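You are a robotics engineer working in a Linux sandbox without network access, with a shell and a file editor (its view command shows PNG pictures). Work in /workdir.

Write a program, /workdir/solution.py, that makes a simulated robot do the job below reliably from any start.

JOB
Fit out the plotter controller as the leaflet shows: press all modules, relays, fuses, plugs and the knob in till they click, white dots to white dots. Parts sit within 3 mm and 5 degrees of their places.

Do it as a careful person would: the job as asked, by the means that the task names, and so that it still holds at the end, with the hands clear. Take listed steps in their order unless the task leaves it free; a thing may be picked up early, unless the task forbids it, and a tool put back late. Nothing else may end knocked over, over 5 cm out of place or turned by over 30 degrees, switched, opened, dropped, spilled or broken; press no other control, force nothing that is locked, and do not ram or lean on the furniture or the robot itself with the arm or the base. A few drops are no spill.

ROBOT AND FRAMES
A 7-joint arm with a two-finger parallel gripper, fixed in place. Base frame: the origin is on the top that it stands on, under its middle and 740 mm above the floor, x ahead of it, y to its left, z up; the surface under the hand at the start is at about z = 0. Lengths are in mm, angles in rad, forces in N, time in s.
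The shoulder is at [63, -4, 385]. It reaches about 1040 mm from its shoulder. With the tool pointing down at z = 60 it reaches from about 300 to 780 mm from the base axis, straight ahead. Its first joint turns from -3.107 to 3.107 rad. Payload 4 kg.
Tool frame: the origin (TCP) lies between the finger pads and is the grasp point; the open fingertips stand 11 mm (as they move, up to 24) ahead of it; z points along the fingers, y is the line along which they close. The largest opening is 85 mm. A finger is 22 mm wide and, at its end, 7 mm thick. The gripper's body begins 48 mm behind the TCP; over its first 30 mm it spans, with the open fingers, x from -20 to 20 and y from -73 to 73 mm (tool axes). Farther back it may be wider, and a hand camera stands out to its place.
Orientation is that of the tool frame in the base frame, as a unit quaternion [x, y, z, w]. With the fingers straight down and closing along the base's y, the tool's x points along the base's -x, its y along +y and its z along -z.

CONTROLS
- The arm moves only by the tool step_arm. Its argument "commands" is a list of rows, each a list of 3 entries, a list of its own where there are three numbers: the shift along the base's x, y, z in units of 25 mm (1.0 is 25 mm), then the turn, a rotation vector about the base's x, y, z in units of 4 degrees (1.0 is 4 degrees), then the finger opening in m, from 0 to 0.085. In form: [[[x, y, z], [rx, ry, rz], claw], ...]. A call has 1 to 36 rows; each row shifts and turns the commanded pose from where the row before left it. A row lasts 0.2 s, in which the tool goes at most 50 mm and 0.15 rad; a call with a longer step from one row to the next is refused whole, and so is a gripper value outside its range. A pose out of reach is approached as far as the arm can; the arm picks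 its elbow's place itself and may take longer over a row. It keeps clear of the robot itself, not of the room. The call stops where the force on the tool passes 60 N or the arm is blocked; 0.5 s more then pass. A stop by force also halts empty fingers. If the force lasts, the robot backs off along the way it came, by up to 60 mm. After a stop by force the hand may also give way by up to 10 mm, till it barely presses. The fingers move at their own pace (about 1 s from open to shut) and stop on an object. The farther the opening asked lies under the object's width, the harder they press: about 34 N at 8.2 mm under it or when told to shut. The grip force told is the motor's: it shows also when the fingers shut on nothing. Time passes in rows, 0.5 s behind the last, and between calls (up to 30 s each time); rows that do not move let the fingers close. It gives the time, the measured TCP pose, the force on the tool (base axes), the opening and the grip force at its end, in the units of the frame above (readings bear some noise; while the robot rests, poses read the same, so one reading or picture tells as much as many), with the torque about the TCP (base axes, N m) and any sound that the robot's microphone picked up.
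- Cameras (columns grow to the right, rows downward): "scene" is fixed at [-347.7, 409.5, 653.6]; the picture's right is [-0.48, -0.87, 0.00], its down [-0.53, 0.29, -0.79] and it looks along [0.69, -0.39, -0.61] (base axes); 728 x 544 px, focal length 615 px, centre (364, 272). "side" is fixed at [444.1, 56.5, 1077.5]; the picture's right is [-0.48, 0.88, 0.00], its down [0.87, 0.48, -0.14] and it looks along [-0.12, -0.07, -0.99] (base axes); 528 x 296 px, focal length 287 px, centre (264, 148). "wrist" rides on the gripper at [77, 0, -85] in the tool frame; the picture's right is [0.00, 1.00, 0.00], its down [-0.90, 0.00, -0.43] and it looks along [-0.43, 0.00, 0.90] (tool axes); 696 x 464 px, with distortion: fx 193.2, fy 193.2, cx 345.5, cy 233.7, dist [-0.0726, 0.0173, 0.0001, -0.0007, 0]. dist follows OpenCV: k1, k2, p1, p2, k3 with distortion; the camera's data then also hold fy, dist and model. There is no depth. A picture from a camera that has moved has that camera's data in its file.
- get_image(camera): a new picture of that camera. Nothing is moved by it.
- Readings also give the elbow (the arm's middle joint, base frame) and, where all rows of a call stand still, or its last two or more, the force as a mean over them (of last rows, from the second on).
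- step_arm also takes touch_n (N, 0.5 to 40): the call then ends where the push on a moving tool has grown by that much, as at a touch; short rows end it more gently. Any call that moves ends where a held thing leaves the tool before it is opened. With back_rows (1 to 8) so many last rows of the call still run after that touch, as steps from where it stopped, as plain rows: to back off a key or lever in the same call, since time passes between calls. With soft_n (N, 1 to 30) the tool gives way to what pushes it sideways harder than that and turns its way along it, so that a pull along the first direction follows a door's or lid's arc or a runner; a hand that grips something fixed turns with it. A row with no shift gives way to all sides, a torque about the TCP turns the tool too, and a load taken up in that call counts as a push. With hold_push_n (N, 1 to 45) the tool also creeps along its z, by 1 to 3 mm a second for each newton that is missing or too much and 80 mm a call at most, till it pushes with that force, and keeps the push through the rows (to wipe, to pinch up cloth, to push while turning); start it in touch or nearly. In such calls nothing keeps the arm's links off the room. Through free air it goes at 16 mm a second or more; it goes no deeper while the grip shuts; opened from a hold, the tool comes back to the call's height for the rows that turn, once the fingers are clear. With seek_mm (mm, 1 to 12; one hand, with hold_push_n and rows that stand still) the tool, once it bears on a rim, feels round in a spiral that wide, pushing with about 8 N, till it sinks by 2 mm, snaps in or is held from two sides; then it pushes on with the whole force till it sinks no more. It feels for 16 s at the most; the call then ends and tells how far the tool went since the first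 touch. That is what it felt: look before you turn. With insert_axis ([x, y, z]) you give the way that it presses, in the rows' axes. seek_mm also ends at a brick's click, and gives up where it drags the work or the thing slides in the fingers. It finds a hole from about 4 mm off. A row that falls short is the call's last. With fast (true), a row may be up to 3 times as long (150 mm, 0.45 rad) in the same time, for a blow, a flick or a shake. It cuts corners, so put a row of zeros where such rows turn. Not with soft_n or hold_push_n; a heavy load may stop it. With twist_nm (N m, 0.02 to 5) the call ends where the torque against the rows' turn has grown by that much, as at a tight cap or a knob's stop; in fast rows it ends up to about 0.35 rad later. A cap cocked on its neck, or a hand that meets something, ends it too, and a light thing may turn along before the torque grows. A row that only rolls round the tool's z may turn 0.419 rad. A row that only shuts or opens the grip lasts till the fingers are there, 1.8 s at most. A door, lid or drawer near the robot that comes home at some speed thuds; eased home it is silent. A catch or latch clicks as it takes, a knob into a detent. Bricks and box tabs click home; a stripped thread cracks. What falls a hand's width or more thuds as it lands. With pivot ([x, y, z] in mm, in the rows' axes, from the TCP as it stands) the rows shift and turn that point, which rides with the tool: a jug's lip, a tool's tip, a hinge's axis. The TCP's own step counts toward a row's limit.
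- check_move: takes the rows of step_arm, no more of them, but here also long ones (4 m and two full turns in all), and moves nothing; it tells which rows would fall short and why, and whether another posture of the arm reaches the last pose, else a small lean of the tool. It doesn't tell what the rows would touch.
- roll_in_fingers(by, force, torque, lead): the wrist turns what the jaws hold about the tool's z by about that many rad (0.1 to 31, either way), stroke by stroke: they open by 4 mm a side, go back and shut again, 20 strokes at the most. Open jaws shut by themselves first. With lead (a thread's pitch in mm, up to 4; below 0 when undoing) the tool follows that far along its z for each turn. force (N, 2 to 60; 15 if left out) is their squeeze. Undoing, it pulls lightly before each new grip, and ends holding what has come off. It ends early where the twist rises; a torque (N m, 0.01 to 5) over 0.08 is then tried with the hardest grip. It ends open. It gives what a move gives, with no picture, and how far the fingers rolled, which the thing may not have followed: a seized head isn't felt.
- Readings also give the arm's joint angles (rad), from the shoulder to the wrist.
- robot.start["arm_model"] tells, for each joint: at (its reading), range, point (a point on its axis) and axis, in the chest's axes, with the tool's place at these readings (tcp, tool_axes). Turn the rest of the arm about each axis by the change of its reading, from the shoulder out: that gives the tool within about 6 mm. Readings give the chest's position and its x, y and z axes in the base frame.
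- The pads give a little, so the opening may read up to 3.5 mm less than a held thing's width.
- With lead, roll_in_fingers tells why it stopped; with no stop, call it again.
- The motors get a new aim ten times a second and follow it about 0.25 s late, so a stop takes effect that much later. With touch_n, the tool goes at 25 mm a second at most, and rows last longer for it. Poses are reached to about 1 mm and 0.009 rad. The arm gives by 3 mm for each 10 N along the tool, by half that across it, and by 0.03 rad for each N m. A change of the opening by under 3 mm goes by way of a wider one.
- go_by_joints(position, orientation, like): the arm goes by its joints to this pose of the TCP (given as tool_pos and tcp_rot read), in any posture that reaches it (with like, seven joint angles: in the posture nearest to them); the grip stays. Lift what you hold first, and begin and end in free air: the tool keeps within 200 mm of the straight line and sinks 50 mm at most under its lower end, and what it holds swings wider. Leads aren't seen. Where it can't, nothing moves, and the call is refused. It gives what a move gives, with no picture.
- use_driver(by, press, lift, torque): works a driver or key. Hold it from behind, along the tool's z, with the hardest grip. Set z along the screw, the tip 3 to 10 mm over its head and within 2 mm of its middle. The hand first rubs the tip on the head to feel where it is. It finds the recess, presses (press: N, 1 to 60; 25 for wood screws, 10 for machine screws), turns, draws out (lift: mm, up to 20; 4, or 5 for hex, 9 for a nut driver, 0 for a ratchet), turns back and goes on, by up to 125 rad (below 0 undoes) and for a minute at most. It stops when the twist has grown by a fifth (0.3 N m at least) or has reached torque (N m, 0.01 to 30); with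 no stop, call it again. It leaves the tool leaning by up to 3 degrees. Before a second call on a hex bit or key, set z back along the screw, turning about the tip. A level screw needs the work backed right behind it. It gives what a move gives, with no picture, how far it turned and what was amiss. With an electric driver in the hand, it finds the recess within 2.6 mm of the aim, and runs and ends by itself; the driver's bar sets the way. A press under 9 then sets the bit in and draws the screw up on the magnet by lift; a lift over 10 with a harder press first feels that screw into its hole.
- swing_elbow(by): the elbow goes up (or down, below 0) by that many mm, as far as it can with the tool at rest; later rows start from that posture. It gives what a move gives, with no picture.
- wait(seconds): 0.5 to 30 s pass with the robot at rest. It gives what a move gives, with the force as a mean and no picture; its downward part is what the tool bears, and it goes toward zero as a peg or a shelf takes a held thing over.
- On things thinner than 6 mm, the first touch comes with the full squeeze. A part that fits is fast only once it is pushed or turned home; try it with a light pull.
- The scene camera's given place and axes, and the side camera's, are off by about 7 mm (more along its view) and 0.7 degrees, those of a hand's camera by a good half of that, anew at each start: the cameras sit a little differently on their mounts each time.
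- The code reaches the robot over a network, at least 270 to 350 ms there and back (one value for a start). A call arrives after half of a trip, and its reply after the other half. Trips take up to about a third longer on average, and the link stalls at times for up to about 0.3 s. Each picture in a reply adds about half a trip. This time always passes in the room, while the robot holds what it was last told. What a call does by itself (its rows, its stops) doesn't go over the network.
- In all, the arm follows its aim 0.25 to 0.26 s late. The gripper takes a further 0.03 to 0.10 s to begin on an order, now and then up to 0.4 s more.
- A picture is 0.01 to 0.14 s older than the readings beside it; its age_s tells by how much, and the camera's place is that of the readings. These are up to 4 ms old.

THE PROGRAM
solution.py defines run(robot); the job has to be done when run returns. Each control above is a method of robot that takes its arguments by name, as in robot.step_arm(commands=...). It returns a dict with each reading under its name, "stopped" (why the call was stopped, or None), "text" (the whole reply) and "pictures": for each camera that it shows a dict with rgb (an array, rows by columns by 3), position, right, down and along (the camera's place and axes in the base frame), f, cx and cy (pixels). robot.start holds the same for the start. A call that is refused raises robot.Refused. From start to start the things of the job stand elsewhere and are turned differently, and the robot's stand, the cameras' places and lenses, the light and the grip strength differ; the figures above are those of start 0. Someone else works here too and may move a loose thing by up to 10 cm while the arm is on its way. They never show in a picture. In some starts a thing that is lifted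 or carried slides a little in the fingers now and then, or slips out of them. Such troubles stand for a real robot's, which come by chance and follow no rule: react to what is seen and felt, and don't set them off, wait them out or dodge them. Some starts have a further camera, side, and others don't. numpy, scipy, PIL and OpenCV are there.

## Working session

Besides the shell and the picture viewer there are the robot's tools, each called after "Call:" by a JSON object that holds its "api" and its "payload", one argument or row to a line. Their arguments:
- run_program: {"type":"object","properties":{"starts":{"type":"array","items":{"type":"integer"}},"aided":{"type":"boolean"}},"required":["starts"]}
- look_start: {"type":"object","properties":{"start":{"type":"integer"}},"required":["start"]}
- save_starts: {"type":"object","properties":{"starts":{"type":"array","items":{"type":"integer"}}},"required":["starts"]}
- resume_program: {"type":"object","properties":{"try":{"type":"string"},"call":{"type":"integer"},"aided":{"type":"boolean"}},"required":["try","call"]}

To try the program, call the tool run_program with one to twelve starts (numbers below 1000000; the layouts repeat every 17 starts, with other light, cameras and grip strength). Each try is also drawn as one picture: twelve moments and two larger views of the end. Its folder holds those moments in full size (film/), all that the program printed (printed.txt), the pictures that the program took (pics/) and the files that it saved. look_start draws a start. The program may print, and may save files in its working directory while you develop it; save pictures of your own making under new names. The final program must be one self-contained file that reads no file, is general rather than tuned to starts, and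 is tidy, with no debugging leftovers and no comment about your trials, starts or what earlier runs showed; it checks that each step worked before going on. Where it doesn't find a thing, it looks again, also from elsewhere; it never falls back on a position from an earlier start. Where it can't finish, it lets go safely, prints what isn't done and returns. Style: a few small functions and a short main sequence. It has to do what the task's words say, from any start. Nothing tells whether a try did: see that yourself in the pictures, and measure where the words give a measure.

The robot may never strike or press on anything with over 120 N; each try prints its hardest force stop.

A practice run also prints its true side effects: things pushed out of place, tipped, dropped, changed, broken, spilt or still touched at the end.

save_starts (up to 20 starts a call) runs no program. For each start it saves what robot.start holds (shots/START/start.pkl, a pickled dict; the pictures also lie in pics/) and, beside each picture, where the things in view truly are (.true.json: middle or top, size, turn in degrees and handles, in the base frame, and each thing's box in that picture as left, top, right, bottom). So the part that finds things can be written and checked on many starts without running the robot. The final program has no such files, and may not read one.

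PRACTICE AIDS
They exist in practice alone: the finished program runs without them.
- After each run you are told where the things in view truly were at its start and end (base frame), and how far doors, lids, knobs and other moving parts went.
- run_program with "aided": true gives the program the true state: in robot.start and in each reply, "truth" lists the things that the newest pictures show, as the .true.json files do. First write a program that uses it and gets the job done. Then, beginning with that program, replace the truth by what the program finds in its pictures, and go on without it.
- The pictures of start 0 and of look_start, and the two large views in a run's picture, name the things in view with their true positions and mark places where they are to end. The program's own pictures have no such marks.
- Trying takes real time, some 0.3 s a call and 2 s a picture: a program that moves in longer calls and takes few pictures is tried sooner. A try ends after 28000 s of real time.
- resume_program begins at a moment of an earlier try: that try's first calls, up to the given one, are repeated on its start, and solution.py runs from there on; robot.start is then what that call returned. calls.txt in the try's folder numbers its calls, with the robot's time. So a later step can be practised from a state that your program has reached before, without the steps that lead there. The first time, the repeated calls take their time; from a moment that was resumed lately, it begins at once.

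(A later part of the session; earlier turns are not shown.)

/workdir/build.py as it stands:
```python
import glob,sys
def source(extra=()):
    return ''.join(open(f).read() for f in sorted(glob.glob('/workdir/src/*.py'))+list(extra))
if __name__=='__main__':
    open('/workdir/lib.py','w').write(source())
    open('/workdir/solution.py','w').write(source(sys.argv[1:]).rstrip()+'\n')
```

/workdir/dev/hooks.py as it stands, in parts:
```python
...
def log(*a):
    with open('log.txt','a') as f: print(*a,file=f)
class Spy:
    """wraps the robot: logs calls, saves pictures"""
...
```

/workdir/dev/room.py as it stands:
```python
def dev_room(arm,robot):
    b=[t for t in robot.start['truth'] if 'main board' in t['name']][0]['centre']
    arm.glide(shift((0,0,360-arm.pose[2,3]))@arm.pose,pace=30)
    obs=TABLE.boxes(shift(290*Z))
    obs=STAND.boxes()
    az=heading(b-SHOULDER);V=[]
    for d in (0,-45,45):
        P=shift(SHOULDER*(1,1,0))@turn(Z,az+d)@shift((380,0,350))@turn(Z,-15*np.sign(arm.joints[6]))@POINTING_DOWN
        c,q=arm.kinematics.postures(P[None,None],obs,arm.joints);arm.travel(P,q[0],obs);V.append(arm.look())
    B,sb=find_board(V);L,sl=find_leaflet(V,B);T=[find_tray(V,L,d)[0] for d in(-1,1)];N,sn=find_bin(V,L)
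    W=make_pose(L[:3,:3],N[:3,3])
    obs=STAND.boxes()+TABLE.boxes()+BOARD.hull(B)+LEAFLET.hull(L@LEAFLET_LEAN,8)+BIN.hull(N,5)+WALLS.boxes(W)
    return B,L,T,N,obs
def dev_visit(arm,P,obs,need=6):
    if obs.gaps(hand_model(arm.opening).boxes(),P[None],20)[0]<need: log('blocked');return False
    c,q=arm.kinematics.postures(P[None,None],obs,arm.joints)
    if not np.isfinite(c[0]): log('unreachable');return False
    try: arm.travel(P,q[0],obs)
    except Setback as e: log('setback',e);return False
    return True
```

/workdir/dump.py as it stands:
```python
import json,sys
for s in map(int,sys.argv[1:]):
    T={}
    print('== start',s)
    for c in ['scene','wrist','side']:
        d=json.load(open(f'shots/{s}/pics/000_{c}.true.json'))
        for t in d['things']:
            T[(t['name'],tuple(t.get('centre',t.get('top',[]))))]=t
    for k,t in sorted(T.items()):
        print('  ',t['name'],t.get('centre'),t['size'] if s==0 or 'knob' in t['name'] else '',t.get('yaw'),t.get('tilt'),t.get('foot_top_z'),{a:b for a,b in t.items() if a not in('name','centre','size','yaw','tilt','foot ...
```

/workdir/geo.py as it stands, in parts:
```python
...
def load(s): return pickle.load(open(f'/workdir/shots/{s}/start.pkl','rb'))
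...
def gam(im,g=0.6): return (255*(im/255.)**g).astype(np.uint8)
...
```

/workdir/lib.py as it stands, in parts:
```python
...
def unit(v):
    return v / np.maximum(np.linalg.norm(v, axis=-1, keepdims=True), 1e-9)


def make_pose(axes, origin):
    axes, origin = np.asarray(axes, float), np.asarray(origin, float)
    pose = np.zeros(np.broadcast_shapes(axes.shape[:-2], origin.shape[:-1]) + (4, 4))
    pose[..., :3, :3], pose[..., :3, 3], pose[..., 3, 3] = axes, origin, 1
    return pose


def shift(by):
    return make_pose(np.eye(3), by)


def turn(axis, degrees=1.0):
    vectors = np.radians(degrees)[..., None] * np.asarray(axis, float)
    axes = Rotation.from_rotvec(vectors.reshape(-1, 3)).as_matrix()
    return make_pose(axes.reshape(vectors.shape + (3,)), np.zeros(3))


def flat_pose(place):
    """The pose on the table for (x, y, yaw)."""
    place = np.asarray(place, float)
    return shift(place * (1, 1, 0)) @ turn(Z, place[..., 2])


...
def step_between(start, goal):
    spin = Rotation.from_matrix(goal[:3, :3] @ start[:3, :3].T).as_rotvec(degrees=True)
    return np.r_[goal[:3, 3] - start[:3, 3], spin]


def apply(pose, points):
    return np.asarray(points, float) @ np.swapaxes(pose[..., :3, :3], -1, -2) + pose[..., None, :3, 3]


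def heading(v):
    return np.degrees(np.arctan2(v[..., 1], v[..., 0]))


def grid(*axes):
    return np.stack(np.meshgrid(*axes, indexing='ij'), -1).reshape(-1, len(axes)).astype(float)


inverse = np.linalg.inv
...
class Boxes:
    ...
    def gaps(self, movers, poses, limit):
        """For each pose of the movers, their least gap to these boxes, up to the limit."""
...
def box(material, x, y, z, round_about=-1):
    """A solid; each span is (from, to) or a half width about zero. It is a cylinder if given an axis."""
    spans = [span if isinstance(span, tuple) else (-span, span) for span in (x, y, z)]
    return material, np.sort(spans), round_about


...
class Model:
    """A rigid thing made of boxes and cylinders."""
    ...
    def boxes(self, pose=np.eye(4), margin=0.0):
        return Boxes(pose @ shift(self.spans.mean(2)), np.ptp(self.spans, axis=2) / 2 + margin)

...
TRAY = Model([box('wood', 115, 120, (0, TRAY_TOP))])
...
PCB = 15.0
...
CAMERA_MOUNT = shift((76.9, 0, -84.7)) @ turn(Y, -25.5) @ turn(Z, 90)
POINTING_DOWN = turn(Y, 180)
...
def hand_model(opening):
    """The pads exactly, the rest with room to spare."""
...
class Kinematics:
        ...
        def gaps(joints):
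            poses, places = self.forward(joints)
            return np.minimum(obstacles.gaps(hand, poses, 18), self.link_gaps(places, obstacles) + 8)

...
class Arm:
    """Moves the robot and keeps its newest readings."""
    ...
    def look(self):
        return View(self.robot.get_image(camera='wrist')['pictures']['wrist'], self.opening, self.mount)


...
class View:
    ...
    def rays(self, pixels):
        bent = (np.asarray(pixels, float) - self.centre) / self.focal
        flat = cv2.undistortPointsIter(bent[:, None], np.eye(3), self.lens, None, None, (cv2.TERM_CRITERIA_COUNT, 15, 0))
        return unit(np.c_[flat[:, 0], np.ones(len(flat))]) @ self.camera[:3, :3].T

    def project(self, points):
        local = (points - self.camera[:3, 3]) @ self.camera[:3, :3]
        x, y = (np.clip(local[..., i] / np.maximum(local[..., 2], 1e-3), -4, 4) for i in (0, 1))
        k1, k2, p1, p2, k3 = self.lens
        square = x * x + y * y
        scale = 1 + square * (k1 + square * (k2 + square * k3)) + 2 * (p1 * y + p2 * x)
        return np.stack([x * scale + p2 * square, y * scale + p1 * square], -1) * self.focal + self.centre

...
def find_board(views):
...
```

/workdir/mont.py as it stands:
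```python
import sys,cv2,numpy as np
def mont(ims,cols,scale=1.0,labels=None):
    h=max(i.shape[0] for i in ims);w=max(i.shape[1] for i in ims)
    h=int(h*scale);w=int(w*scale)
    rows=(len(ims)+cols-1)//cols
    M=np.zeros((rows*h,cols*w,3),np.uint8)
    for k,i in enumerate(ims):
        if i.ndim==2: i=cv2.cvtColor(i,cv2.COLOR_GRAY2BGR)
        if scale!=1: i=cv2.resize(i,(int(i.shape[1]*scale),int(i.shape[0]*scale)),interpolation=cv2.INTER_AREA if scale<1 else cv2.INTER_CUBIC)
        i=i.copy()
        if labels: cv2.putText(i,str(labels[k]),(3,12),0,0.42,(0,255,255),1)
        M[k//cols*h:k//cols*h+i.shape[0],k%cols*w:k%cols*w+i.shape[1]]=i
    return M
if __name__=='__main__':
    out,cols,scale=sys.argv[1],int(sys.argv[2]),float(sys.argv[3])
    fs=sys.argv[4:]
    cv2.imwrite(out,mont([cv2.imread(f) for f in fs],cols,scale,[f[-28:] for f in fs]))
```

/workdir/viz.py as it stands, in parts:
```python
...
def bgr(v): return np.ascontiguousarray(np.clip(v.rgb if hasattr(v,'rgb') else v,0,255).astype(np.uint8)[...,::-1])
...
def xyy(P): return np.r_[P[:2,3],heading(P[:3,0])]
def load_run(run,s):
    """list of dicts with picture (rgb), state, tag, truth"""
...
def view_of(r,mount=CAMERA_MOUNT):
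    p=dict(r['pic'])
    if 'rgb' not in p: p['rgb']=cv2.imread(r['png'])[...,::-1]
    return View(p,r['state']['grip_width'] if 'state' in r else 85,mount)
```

View /workdir/tmp/a.png

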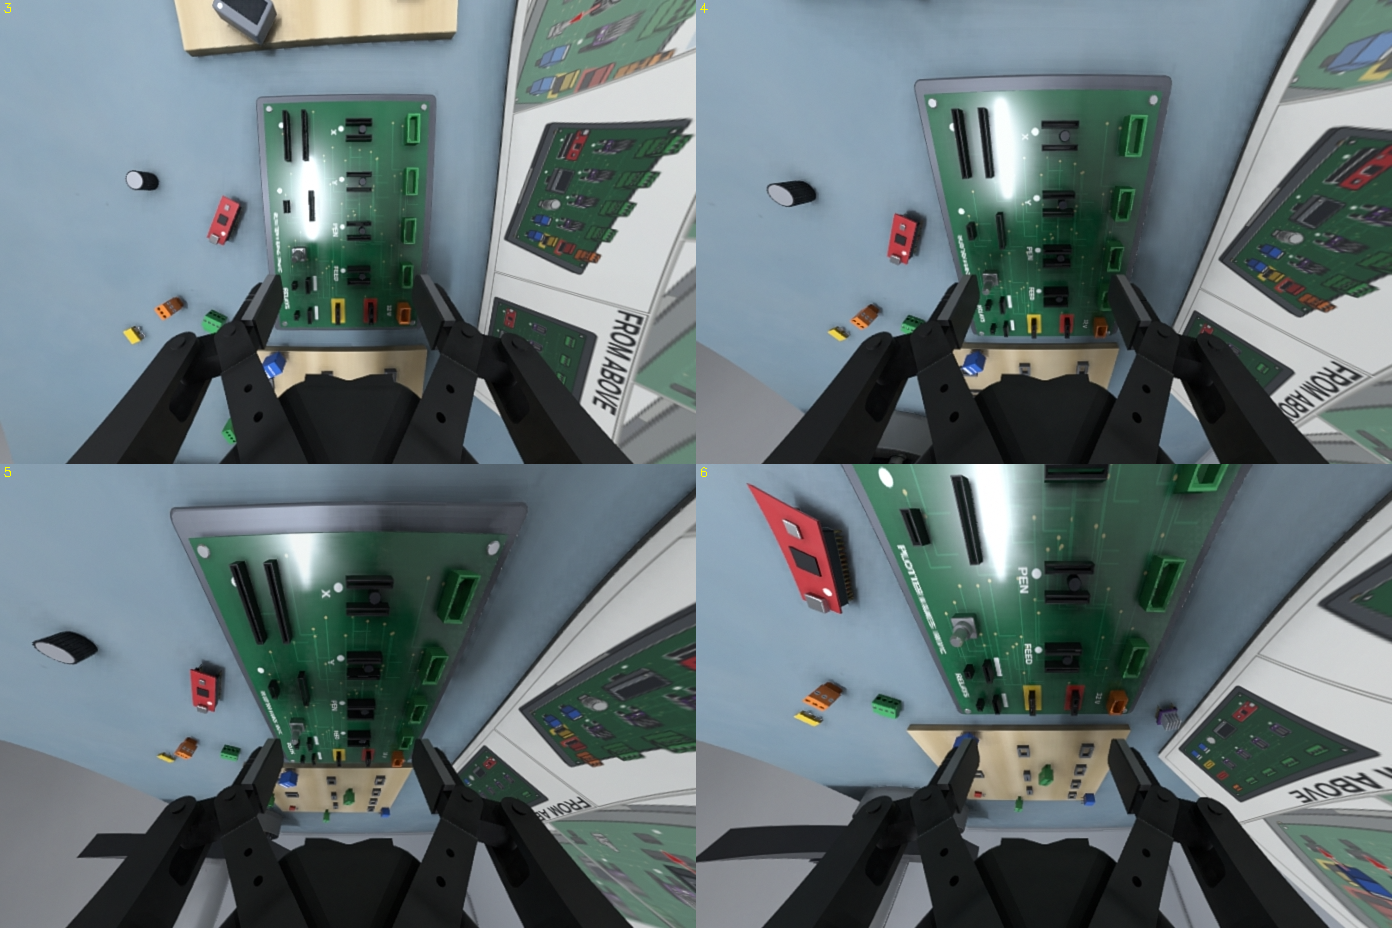

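```bash
cd /workdir && cat > ba.py <<'EOF'
from viz import *
def rectify(v,P,c,w,h,s,z=0,img=None,interp=cv2.INTER_CUBIC):
    a,b=np.meshgrid((np.arange(int(w*s))+.5)/s-w/2+c[0],c[1]+h/2-(np.arange(int(h*s))+.5)/s)
    Xw=apply(P,np.stack([a,b,0*a+z],-1).reshape(-1,3));m=v.project(Xw).astype(np.float32).reshape(a.shape+(2,))
    return cv2.remap(v.rgb if img is None else img,m,None,interp),cv2.remap(v.free,m,None,cv2.INTER_NEAREST)
def setmount(V,M):
    for v in V: v.camera=v.tool@M
def P6(p): return shift(p[:3])@turn(p[3:6])
EOF
cat > t1.py <<'EOF'
from ba import *
for s in (3,4):
    S=load_run(8,s);R=[r for r in S if r['tag']=='board'];V=[view_of(r) for r in R]
    t=R[0]['truth'][0];print(t,len(V))
    B,sc=find_board([view_of(r) for r in S[:3]]);print(xyy(B),sc)
    M=CAMERA_MOUNT.copy();h=15.
    def feat(v,h):
        im,m=rectify(v,B,(0,0),240,170,2,h);g=np.log(im.min(2).clip(0)+12);g=g-cv2.medianBlur(np.uint8(g*40),21)/40
        return np.float32(np.clip(g,0,1)*m)
    # whole-board shifts
    for it in range(3):
        F=[feat(v,h) for v in V];ref=F[0] if it==0 else np.mean(F,0)
        obs=[]
        for i,(v,f) in enumerate(zip(V,F)):
            for k,(cx,cy) in enumerate(((-60,-20),(60,-35),(0,-30))):
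                x0,y0=int((cx+120)*2),int((85-cy)*2);T=ref[y0-70:y0+70,x0-80:x0+80];W=f[y0-90:y0+90,x0-100:x0+100]
                c=cv2.matchTemplate(cv2.GaussianBlur(W,(0,0),1.5),cv2.GaussianBlur(T,(0,0),1.5),cv2.TM_CCOEFF_NORMED);_,mx,_,l=cv2.minMaxLoc(c)
                if mx>.4: obs.append((i,k,v.project(apply(B,[(cx+(l[0]-20)/2,cy-(l[1]-20)/2,h)]))[0]))
        def res(p):
            setmount(V,CAMERA_MOUNT@P6(p));L=apply(B,np.c_[p[7:].reshape(-1,2),np.full(3,p[6])])
            return np.concatenate([V[i].project(L[k])-u for i,k,u in obs])
        o=least_squares(res,np.r_[np.zeros(6),15,-60,-20,60,-35,0,-30],loss='soft_l1');res(o.x);h=o.x[6]
        print(len(obs),o.x,np.median(abs(o.fun)))
    pickle.dump((B,CAMERA_MOUNT@P6(o.x),h),open(f'tmp/cal{s}.pkl','wb'))
    I=[rectify(v,B,(0,0),240,170,5,h) for v in V]
    A=np.array([np.where(m[...,None]>0,i,np.nan) for i,m in I],np.float32)
    im=np.nanmedian(A,0);cv2.imwrite(f'tmp/a{s}.png',geo.grid(geo.gam(bgr(im),.8),240,170,5,alpha=.15))
EOF
time python3 t1.py
```

```text
{'name': 'controller main board', 'centre': [450.0, -285.0, 21.0], 'size': [230.0, 160.0, 42.0], 'yaw': 180.0, 'tilt': 0, 'foot_top_z': [0.0, 42.0]} 32
[ 459.3  -285.14  179.3 ] 0.5989091
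67 [ -1.52  -4.91  -5.73  -0.11   0.07  -0.13  20.51 -65.06 -21.47  54.45 -36.08  -5.29 -31.49] 0.31409531651740963
93 [ -0.7   -5.62  -4.84  -0.22  -0.24  -0.27  20.05 -59.79 -20.    59.81 -34.85   0.05 -29.93] 0.19701652848500828
93 [ -0.82  -5.59  -4.89  -0.21  -0.19  -0.23  20.08 -60.06 -20.02  59.91 -35.04  -0.02 -30.03] 0.05656407175307265
{'name': 'controller main board', 'centre': [439.0, -115.0, 21.0], 'size': [230.0, 160.0, 42.0], 'yaw': 99.0, 'tilt': 0, 'foot_top_z': [0.0, 42.0]} 32
[ 441.14 -118.6    98.31] 0.48030567
80 [  5.62   0.84   3.93  -0.11  -0.23  -0.49  19.99 -55.44 -14.89  58.45 -28.14   1.49 -23.81] 0.30623088137787136
92 [  5.38   1.27   3.81  -0.01  -0.14  -0.41  19.89 -60.27 -19.93  59.97 -35.11   0.01 -29.99] 0.18492345359635465
92 [  5.45   1.31   3.71  -0.01  -0.17  -0.45  20.03 -60.02 -20.01  59.94 -34.88   0.02 -29.88] 0.09699246286058383
real	0m31.813s
user	0m37.155s
sys	0m5.964s
```

View /workdir/tmp/a3.png

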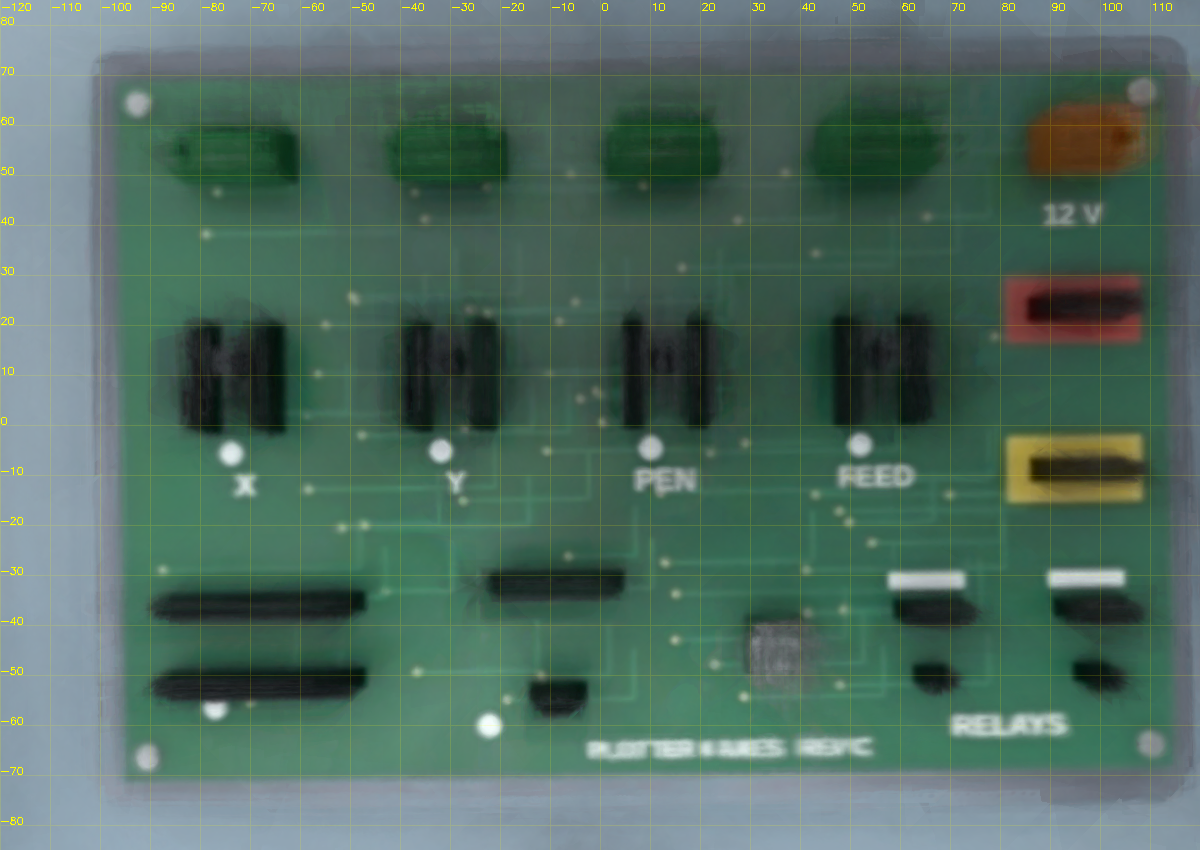

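```bash
cd /workdir && cat >> ba.py <<'EOF'
def blob(v,B,p,r,s=6):
    im,m=rectify(v,B,p,4*r+4,4*r+4,s,p[2]);g=np.log(im[...,0].clip(0)+25)
    if not m.all(): return None,0
    n=int((r+1.2)*s);a=np.arange(-n,n)+.5;T=np.float32(np.hypot(*np.meshgrid(a,a))<r*s);T=cv2.GaussianBlur(T,(0,0),.5*s)
    c=cv2.matchTemplate(np.float32(im[...,0]),T,cv2.TM_CCOEFF_NORMED);_,mx,_,(x,y)=cv2.minMaxLoc(c)
    if not(0<x<c.shape[1]-1 and 0<y<c.shape[0]-1): return None,0
    dx=(c[y,x+1]-c[y,x-1])/(2*(2*c[y,x]-c[y,x+1]-c[y,x-1]));dy=(c[y+1,x]-c[y-1,x])/(2*(2*c[y,x]-c[y+1,x]-c[y-1,x]))
    q=np.array(p)+((x+dx-(c.shape[1]-1)/2)/s,-(y+dy-(c.shape[0]-1)/2)/s,0)
    return v.project(apply(B,[q]))[0],mx
EOF
cat > t1.py <<'EOF'
from ba import *
px=lambda x,y:((x+.5)/5-120,85-(y+.5)/5)
dots=[px(*p) for p in ((231,453),(440,450),(650,447),(860,444),(489,725))]
scr=[px(*p) for p in ((138,103),(1142,91),(1150,744),(147,757))]
vias=[px(*p) for p in ((206,234),(425,219),(738,220),(682,267),(815,253),(927,217),(308,489),(362,435),(547,451),(665,562),(675,594),(675,640),(417,672),(872,542),(949,495),(163,570),(317,373),(325,324))]
L0=np.array(dots+scr+vias);c=np.mean(scr,0);a=heading(np.array(dots[3])-dots[0]);F=flat_pose([*c,a]);L0=apply(inverse(F),np.c_[L0,np.full(len(L0),20.)])
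rad=[2.3]*5+[2.5]*4+[.8]*len(vias)
for s in (3,4):
    S=load_run(8,s);R=[r for r in S if r['tag']=='board'];V=[view_of(r) for r in R];t=R[0]['truth'][0]
    B,M,h=pickle.load(open(f'tmp/cal{s}.pkl','rb'));B=B@F if s==3 else flat_pose([*t['centre'][:2],t['yaw']]);setmount(V,M);L=L0.copy();p=step_between(np.eye(4),inverse(CAMERA_MOUNT)@M)
    for it in range(3):
        obs=[]
        for i,v in enumerate(V):
            for k,l in enumerate(L):
                d=apply(B,[l])[0]-v.camera[:3,3]
                if np.linalg.norm(d)>(230 if k<9 else 170): continue
                u,q=blob(v,B,l,rad[k])
                if q>.85: obs.append((i,k,u))
        I=np.array([o[0] for o in obs]);K=np.array([o[1] for o in obs]);U=np.array([o[2] for o in obs])
        def res(p):
            setmount(V,CAMERA_MOUNT@P6(p));L[:,:2]=p[8:].reshape(-1,2);L[:,2]=p[6];L[5:9,2]=p[7];W=apply(B,L)
            return np.concatenate([V[i].project(W[K[I==i]])-U[I==i] for i in range(len(V))]).ravel()
        o=least_squares(res,np.r_[p[:6],20,21,L[:,:2].ravel()],loss='soft_l1',f_scale=.3);res(o.x);p=o.x
        print(len(obs),o.x[:8],np.median(abs(o.fun)),o.fun.std())
        G=flat_pose([*L[5:9,:2].mean(0),heading(L[6]+L[7]-L[5]-L[8]+L[3]-L[0])]);B=B@G;L=apply(inverse(G),L)
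    print(xyy(B),t['centre'],t['yaw']);print(np.c_[L,np.bincount(K,minlength=len(L))].T)
    r=o.fun.reshape(-1,2);print('view means',np.array([r[I==i].mean(0) for i in range(len(V))]).T)
    pickle.dump((B,CAMERA_MOUNT@P6(o.x),h),open(f'tmp/calb{s}.pkl','wb'))
EOF
time python3 t1.py
```

```text
487 [-0.81 -5.14 -4.9  -0.06 -0.2  -0.25 20.05 20.88] 0.14058197423304364 0.22415708394543438
488 [-0.81 -5.15 -4.9  -0.06 -0.2  -0.25 20.04 20.86] 0.13935779004891913 0.2244386463314813
487 [-0.81 -5.16 -4.9  -0.06 -0.2  -0.25 20.04 20.86] 0.13960166249488282 0.22435385761601204
[ 450.38 -285.2  -179.92] [450.0, -285.0, 21.0] 180.0
[[ -82.7   -40.72    1.18   43.15  -31.79 -100.09  100.06  100.02  -99.99  -87.11  -43.35   19.28    7.98   34.73   57.1   -67.33  -56.53  -19.56    3.8     5.9
     5.67  -46.1    45.23   60.92  -96.75  -65.08  -63.5 ]
 [  -4.82   -4.88   -4.87   -4.84  -59.99   65.15   65.1   -65.09  -65.16   39.15   41.5    40.5    31.18   33.7    40.72  -12.19   -1.41   -5.15  -27.82  -34.06
   -43.26  -49.09  -24.4   -14.92  -27.86   10.96   20.66]
 [  20.04   20.04   20.04   20.04   20.04   20.86   20.86   20.86   20.86   20.04   20.04   20.04   20.04   20.04   20.04   20.04   20.04   20.04   20.04   20.04
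    20.04   20.04   20.04   20.04   20.04   20.04   20.04]
 [  25.     29.     30.     26.     25.     18.      6.     19.     17.     13.     12.     17.     22.     17.     11.     15.     18.     22.     22.     22.
    20.     17.     14.     13.      9.     14.     14.  ]]
view means [[ 0.07 -0.16  0.27  0.13  0.16  0.06 -0.22  0.04  0.14 -0.1   0.07 -0.35  0.06 -0.03 -0.05 -0.16  0.16 -0.08 -0.04  0.06  0.19  0.17  0.17  0.07  0.13 -0.13  0.04
   0.02  0.21 -0.06  0.09 -0.16]
 [ 0.13  0.16 -0.27 -0.03  0.   -0.17  0.08  0.06  0.02 -0.22  0.01 -0.08 -0.19  0.2   0.18 -0.26  0.01  0.09  0.16  0.07  0.26 -0.11 -0.39  0.12  0.11  0.11  0.25
   0.08 -0.25 -0.13  0.1  -0.2 ]]
498 [ 5.59  1.85  3.76  0.15 -0.24 -0.42 20.2  21.09] 0.1473642668395314 0.254646478041497
498 [ 5.59  1.85  3.77  0.15 -0.25 -0.42 20.19 21.08] 0.14584270167321733 0.2543730030174574
497 [ 5.59  1.85  3.77  0.15 -0.25 -0.42 20.19 21.08] 0.14737586217752607 0.2547473857097824
[ 438.77 -114.73   98.67] [439.0, -115.0, 21.0] 99.0
[[ -82.89  -40.97    0.95   42.89  -32.05  -99.99  100.05  100.08 -100.15  -87.33  -43.56   19.08    7.78   34.52   56.91  -67.63  -56.8   -19.77    3.56    5.63
     5.4   -46.37   45.06   60.67  -96.98  -65.27  -63.63]
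 [  -4.59   -4.61   -4.61   -4.65  -59.8    64.95   65.31  -65.28  -64.98   39.37   41.7    40.7    31.39   33.87   40.92  -11.9    -1.16   -4.9   -27.52  -33.8
   -43.02  -48.8   -24.21  -14.73  -27.52   11.2    20.87]
 [  20.19   20.19   20.19   20.19   20.19   21.08   21.08   21.08   21.08   20.19   20.19   20.19   20.19   20.19   20.19   20.19   20.19   20.19   20.19   20.19
    20.19   20.19   20.19   20.19   20.19   20.19   20.19]
 [  23.     27.     27.     26.     24.     14.      3.     13.     18.     11.     18.     21.     23.     20.     14.     16.     19.     31.     22.     20.
    19.     16.     17.     14.     13.     14.     14.  ]]
view means [[-0.18  0.46 -0.16  0.02  0.17  0.24  0.17 -0.29  0.02  0.02 -0.12 -0.   -0.04 -0.1   0.21 -0.25  0.15 -0.01 -0.06 -0.19  0.06  0.02 -0.02  0.13 -0.06 -0.09 -0.22
  -0.32  0.23  0.26  0.13  0.2 ]
 [-0.1  -0.3   0.02  0.04  0.04  0.11  0.04 -0.09  0.26  0.05 -0.42 -0.45  0.   -0.04 -0.04  0.29 -0.15 -0.02 -0.14  0.29  0.15  0.26  0.08 -0.25 -0.08 -0.07  0.13
  -0.02 -0.17  0.07  0.28  0.2 ]]
real	0m10.713s
user	0m12.957s
sys	0m0.557s
```

```bash
cd /workdir && cat >> ba.py <<'EOF'
class Crop:
    def __init__(s,v,c,size,sc,up=Z):
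        s.o=v.camera[:3,3];d=c-s.o;s.d=np.linalg.norm(d);a=d/s.d;r=unit(np.cross(a,up));s.R=np.c_[r,np.cross(a,r),a];s.f=sc*s.d;s.n=n=int(size*sc)
        g=np.arange(n)-(n-1)/2;u,w=np.meshgrid(g,g);s.rays=unit(np.stack([u,w,0*u+s.f],-1))@s.R.T
        m=v.project(s.o+s.rays*100).astype(np.float32);s.rgb=cv2.remap(v.rgb,m,None,cv2.INTER_LANCZOS4);s.free=cv2.remap(v.free,m,None,cv2.INTER_NEAREST)
        J=np.array([m[n//2,n//2+2]-m[n//2,n//2],m[n//2+2,n//2]-m[n//2,n//2]])/2*sc;s.res=np.sqrt(abs(np.linalg.det(J)))
    def project(s,p):
        l=(p-s.o)@s.R;return l[...,:2]/l[...,2:]*s.f+(s.n-1)/2
def best_crops(V,c,size,sc,n,up=Z):
    C=[(i,Crop(v,c,size,1,up)) for i,v in enumerate(V)];C=sorted([k for k in C if k[1].free.mean()>.9],key=lambda k:-k[1].res)[:n]
    return [i for i,_ in C],[Crop(V[i],c,size,sc,up) for i,_ in C]
def calibrated(run,s,tag=None,f='calb'):
    B,M,h=pickle.load(open(f'/workdir/tmp/{f}{s}.pkl','rb'))
    return B,[view_of(r,M) for r in load_run(run,s) if tag is None or r['tag'].startswith(tag)]
EOF
cat > t1.py <<'EOF'
from ba import *
B,V=calibrated(8,3,'board');ims=[];lab=[]
for name,c in (('plug',(-80,55,25)),('orange',(86,55,25)),('driver',(-80,11,25)),('fuse',(86,-10,25)),('relay',(57,-44,24)),('enc',(27,-46,30))):
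    I,C=best_crops(V,apply(B,[c])[0],36,6,6)
    ims+=[geo.gam(bgr(k),.55) for k in C];lab+=[f'{name}{i} {k.res:.1f}' for i,k in zip(I,C)]
cv2.imwrite('tmp/a.png',mont(ims,6,1,lab))
EOF
time python3 t1.py
```

```text
real	0m2.958s
user	0m2.823s
sys	0m0.256s
```

View /workdir/tmp/a.png

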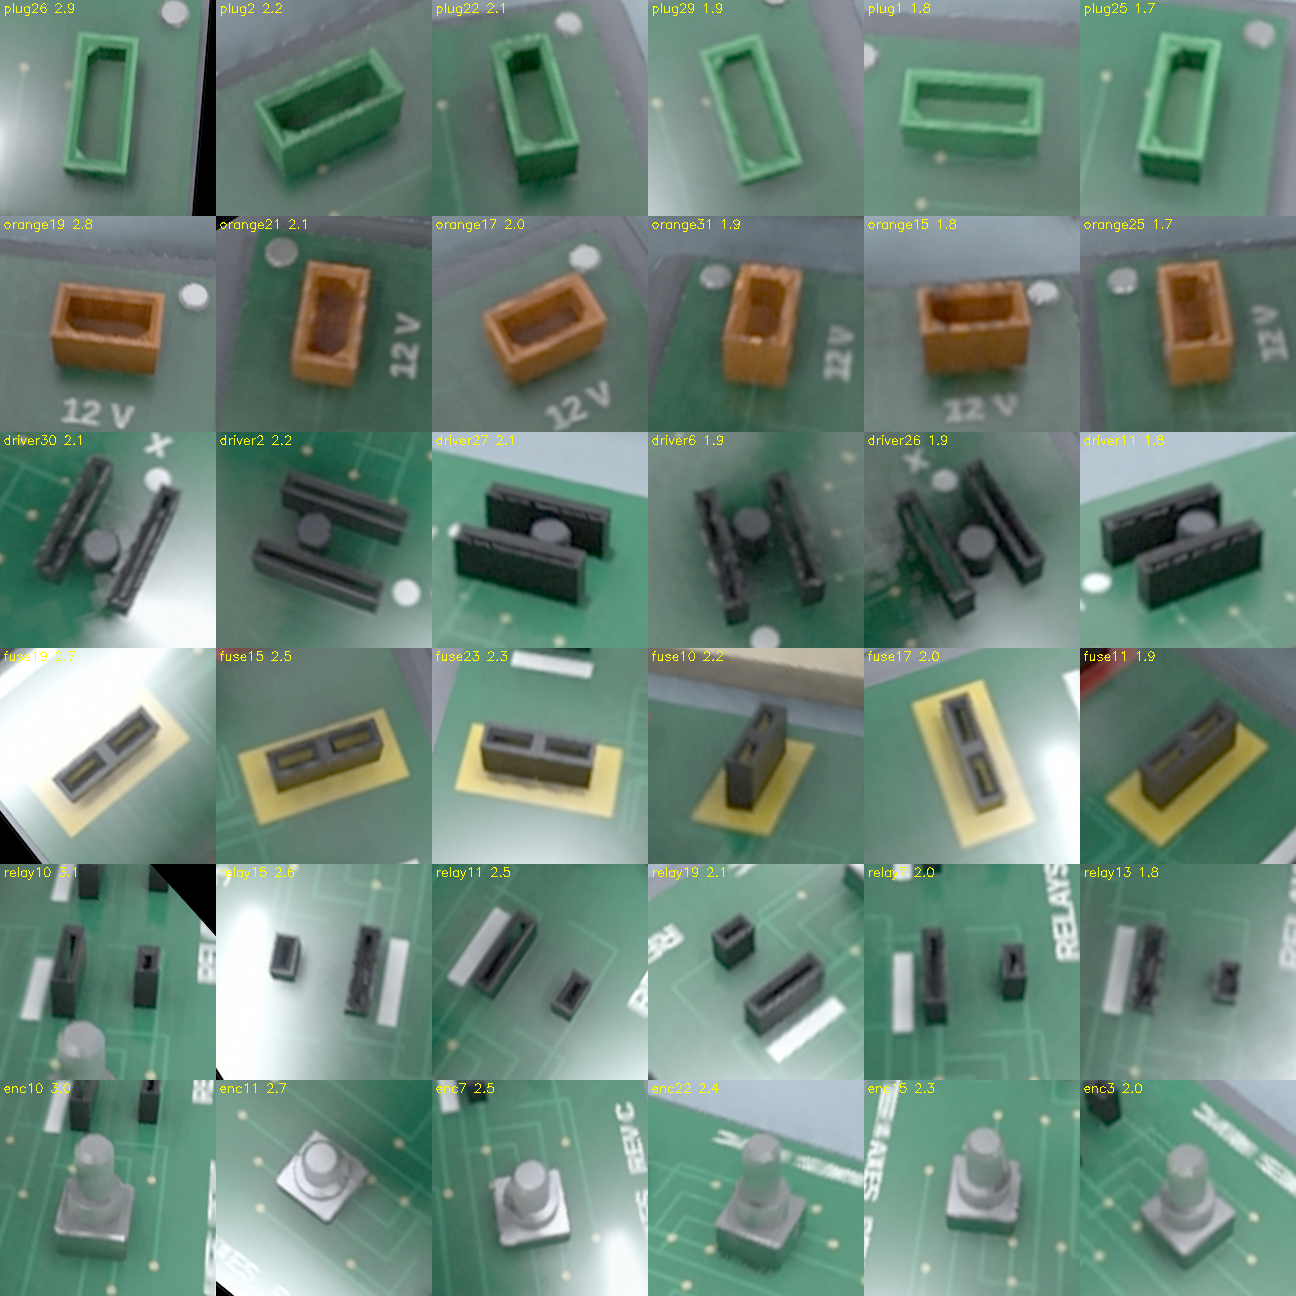

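```bash
cd /workdir
python3 dump.py 3 4
cat > dev/e2.py <<'EOF'
def run(robot):
    robot=Spy(robot);arm=Arm(robot)
    truth=[t for t in robot.start['truth'] if max(t['size'])<60]
    B,L,T,N,obs=dev_room(arm,robot)
    s=3 if abs(B[1,3]+285)<30 else 4
    B,M,h=_pk.load(open(f'/workdir/tmp/calb{s}.pkl','rb')) if False else (B,CAMERA_MOUNT,0)
    if s==3: truth.append(dict(name='knob',centre=[505,-90,8],size=[18,18,16]))
    for t in truth: obs=obs+Model([box('p',18,18,13)]).boxes(shift(t['centre']))
    for Tr in T: obs=obs+TRAY.boxes(Tr,5)
    for n,t in enumerate(truth):
        c=np.array(t['centre']);got=0
        for y,tilt,back in ((20,-42,38),(110,-42,38),(200,-42,38),(290,-42,38),(65,-22,12),(245,-22,12)):
            R=(turn(Z,y+t.get('yaw',0))@turn(Y,tilt)@POINTING_DOWN)[:3,:3]
            for h in range(36,110,4):
                cam=c+h*Z-turn(Z,y+t.get('yaw',0))[:3,0]*back
                P=make_pose(R,cam-R@CAMERA_MOUNT[:3,3])
                if obs.gaps(hand_model(85).boxes(),P[None],20)[0]>=5:
                    robot.tag=f'part {n} {t["name"]}'
                    if dev_visit(arm,P,obs,4): arm.look()
                    break
    _pk.dump(truth,open('truth.pkl','wb'))
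EOF
python3 build.py dev/hooks.py dev/room.py dev/e2.py
cat > t1.py <<'EOF'
from ba import *
B,V=calibrated(8,3,'board');v=V[0];r=v.rays([(136,180)])[0];o=v.camera[:3,3];print(o+r*(16-o[2])/r[2])
EOF
python3 t1.py
```

```text
== start 3
   blue relay [106.0, -360.0, 17.0]  90.0 90 [9.0, 24.0] 
   blue relay [300.0, -204.0, 20.0]  28.0 0 [9.0, 31.0] 
   controller main board [450.0, -285.0, 21.0]  180.0 0 [0.0, 42.0] 
   green motor plug [93.0, -238.0, 20.0]  169.0 0 [9.0, 31.0] 
   green motor plug [203.0, -145.0, 20.0]  -156.0 0 [9.0, 31.0] 
   green motor plug [222.0, -286.0, 20.0]  157.0 0 [9.0, 31.0] 
   green motor plug [338.0, -132.0, 6.0]  -118.0 90 [0.0, 12.0] 
   grey display module [626.0, -205.0, 17.0]  -123.0 0 [9.0, 25.0] 
   orange power plug [361.0, -90.0, 11.0]  28.0 0 [0.0, 22.0] 
   purple driver module [327.0, -403.0, 11.0]  -75.0 0 [0.0, 22.0] 
   purple driver module [703.0, -219.0, 20.0]  93.0 0 [9.0, 31.0] 
   purple driver module [773.0, -159.0, 20.0]  -33.0 0 [9.0, 31.0] 
   purple driver module [822.0, -287.0, 20.0]  -94.0 0 [9.0, 31.0] 
   red blade fuse [114.0, -170.0, 12.0]  163.0 90 [9.0, 14.0] 
   red processor module [455.0, -165.0, 9.0]  -28.0 0 [0.0, 18.0] 
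   yellow blade fuse [318.0, -27.0, 3.0]  -155.0 90 [0.0, 5.0] 
== start 4
   blue relay [207.0, -485.0, 11.0]  137.0 0 [0.0, 22.0] 
   blue relay [440.0, -371.0, 11.0]  13.0 0 [0.0, 22.0] 
   controller main board [439.0, -115.0, 21.0]  99.0 0 [0.0, 42.0] 
   green motor plug [35.0, -207.0, 6.0]  -93.0 90 [0.0, 12.0] 
   green motor plug [50.0, -272.0, 6.0]  118.0 90 [0.0, 12.0] 
   green motor plug [81.0, -408.0, 6.0]  17.0 90 [0.0, 12.0] 
   green motor plug [246.0, -244.0, 20.0]  69.0 0 [9.0, 31.0] 
   grey display module [795.0, -183.0, 17.0]  24.0 0 [9.0, 25.0] 
   orange power plug [581.0, -255.0, 11.0]  56.0 0 [0.0, 22.0] 
   purple driver module [381.0, -322.0, 11.0]  -91.0 0 [0.0, 22.0] 
   purple driver module [672.0, -96.0, 11.0]  -126.0 0 [0.0, 22.0] 
   purple driver module [700.0, -204.0, 20.0]  97.0 0 [9.0, 31.0] 
   purple driver module [829.0, -445.0, 11.0]  -151.0 0 [0.0, 22.0] 
   red blade fuse [129.0, -397.0, 3.0]  93.0 90 [0.0, 5.0] 
   red processor module [649.0, -165.0, 18.0]  75.0 0 [9.0, 27.0] 
   yellow blade fuse [345.0, -373.0, 3.0]  117.0 90 [0.0, 5.0] 
[495.6  -84.29  16.  ]
```

```bash
cd /workdir && sed -i 's/\[505,-90,8\]/[495.6,-84.3,8]/' dev/e2.py && python3 build.py dev/hooks.py dev/room.py dev/e2.py
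```

```text
(no output)
```

Call:
{"api": "run_program", "payload": {
  "starts": [3],
  "aided": true
}}

```text
start 3: the program ran to its end; ended at 558 s after 203 calls; force stops 0; side effects: none; picture: runs/009_start3/film.png
truly, at the start (base frame, mm): controller main board middle [450.0, -285.0, 21.0], turned 180.0 degrees; purple driver module middle [822.0, -287.0, 20.0], turned -94.0 degrees; purple driver module middle [703.0, -219.0, 20.0], turned 93.0 degrees; purple driver module middle [773.0, -159.0, 20.0], turned -33.0 degrees; purple driver module middle [327.0, -403.0, 11.0], turned -75.0 degrees; green motor plug middle [203.0, -145.0, 20.0], turned -156.0 degrees; green motor plug middle [93.0, -238.0, 20.0], turned 169.0 degrees; green motor plug middle [338.0, -132.0, 6.0], turned -118.0 degrees; green motor plug middle [222.0, -286.0, 20.0], turned 157.0 degrees; orange power plug middle [361.0, -90.0, 11.0], turned 28.0 degrees; red blade fuse middle [114.0, -170.0, 12.0], turned 163.0 degrees; yellow blade fuse middle [318.0, -27.0, 3.0], turned -155.0 degrees; blue relay middle [106.0, -360.0, 17.0], turned 90.0 degrees; blue relay middle [300.0, -204.0, 20.0], turned 28.0 degrees; red processor module middle [455.0, -165.0, 9.0], turned -28.0 degrees; grey display module middle [626.0, -205.0, 17.0], turned -123.0 degrees
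truly, at the end (base frame, mm): controller main board middle [450.0, -285.0, 21.0], turned 180.0 degrees; purple driver module middle [822.0, -287.0, 20.0], turned -94.0 degrees; purple driver module middle [703.0, -219.0, 20.0], turned 93.0 degrees; purple driver module middle [773.0, -159.0, 20.0], turned -33.0 degrees; purple driver module middle [327.0, -403.0, 11.0], turned -75.0 degrees; green motor plug middle [203.0, -145.0, 20.0], turned -156.0 degrees; green motor plug middle [93.0, -238.0, 20.0], turned 169.0 degrees; green motor plug middle [338.0, -132.0, 6.0], turned -118.0 degrees; green motor plug middle [222.0, -286.0, 20.0], turned 157.0 degrees; orange power plug middle [361.0, -90.0, 11.0], turned 28.0 degrees; red blade fuse middle [114.0, -170.0, 12.0], turned 163.0 degrees; yellow blade fuse middle [318.0, -27.0, 3.0], turned -155.0 degrees; blue relay middle [106.0, -360.0, 17.0], turned 90.0 degrees; blue relay middle [300.0, -204.0, 20.0], turned 28.0 degrees; red processor module middle [455.0, -165.0, 9.0], turned -28.0 degrees; grey display module middle [626.0, -205.0, 17.0], turned -123.0 degrees
```

```bash
cd /workdir && cat > t1.py <<'EOF'
from ba import *
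S=load_run(9,3);B,M,h=pickle.load(open('tmp/calb3.pkl','rb'));T=pickle.load(open('runs/009_start3/truth.pkl','rb'))
def sheet(ns,out,size=36,sc=6):
    ims=[];lab=[]
    for n in ns:
        t=T[n];V=[view_of(r,M) for r in S if r['tag'].startswith(f'part {n} ')]
        z=size*(1.6 if max(t['size'])>30 else 1)
        C=[Crop(v,np.array(t['centre']),z,sc*size/z) for v in V]
        ims+=[geo.gam(bgr(k),.6) for k in C]+[np.zeros((10,10,3),np.uint8)]*(6-len(C));lab+=[f'{n}:{i} {k.res:.1f} az{(heading(k.o-t["centre"])-t.get("yaw",0)+180)%360-180:.0f}' for i,k in enumerate(C)]+['']*(6-len(C))
    cv2.imwrite(out,mont(ims,6,1,lab))
for n,t in enumerate(T): print(n,t['name'],t.get('tilt'),end='; ')
sheet([5,8,7,9,10,11],'tmp/a.png');sheet([2,3,12,13,14,15,16],'tmp/b.png')
EOF
time python3 t1.py
```

```text
0 purple driver module 0; 1 purple driver module 0; 2 purple driver module 0; 3 purple driver module 0; 4 green motor plug 0; 5 green motor plug 0; 6 green motor plug 90; 7 green motor plug 0; 8 orange power plug 0; 9 red blade fuse 90; 10 yellow blade fuse 90; 11 blue relay 90; 12 blue relay 0; 13 red processor module 0; 14 grey display module 0; 15 knob None; Traceback (most recent call last):
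  File "/workdir/t1.py", line 12, in <module>
    sheet([5,8,7,9,10,11],'tmp/a.png');sheet([2,3,12,13,14,15,16],'tmp/b.png')
                                       ~~~~~^^^^^^^^^^^^^^^^^^^^^^^^^^^^^^^^^^
  File "/workdir/t1.py", line 6, in sheet
    t=T[n];V=[view_of(r,M) for r in S if r['tag'].startswith(f'part {n} ')]
      ~^^^
IndexError: list index out of range

real	0m3.220s
user	0m2.985s
sys	0m0.322s
```

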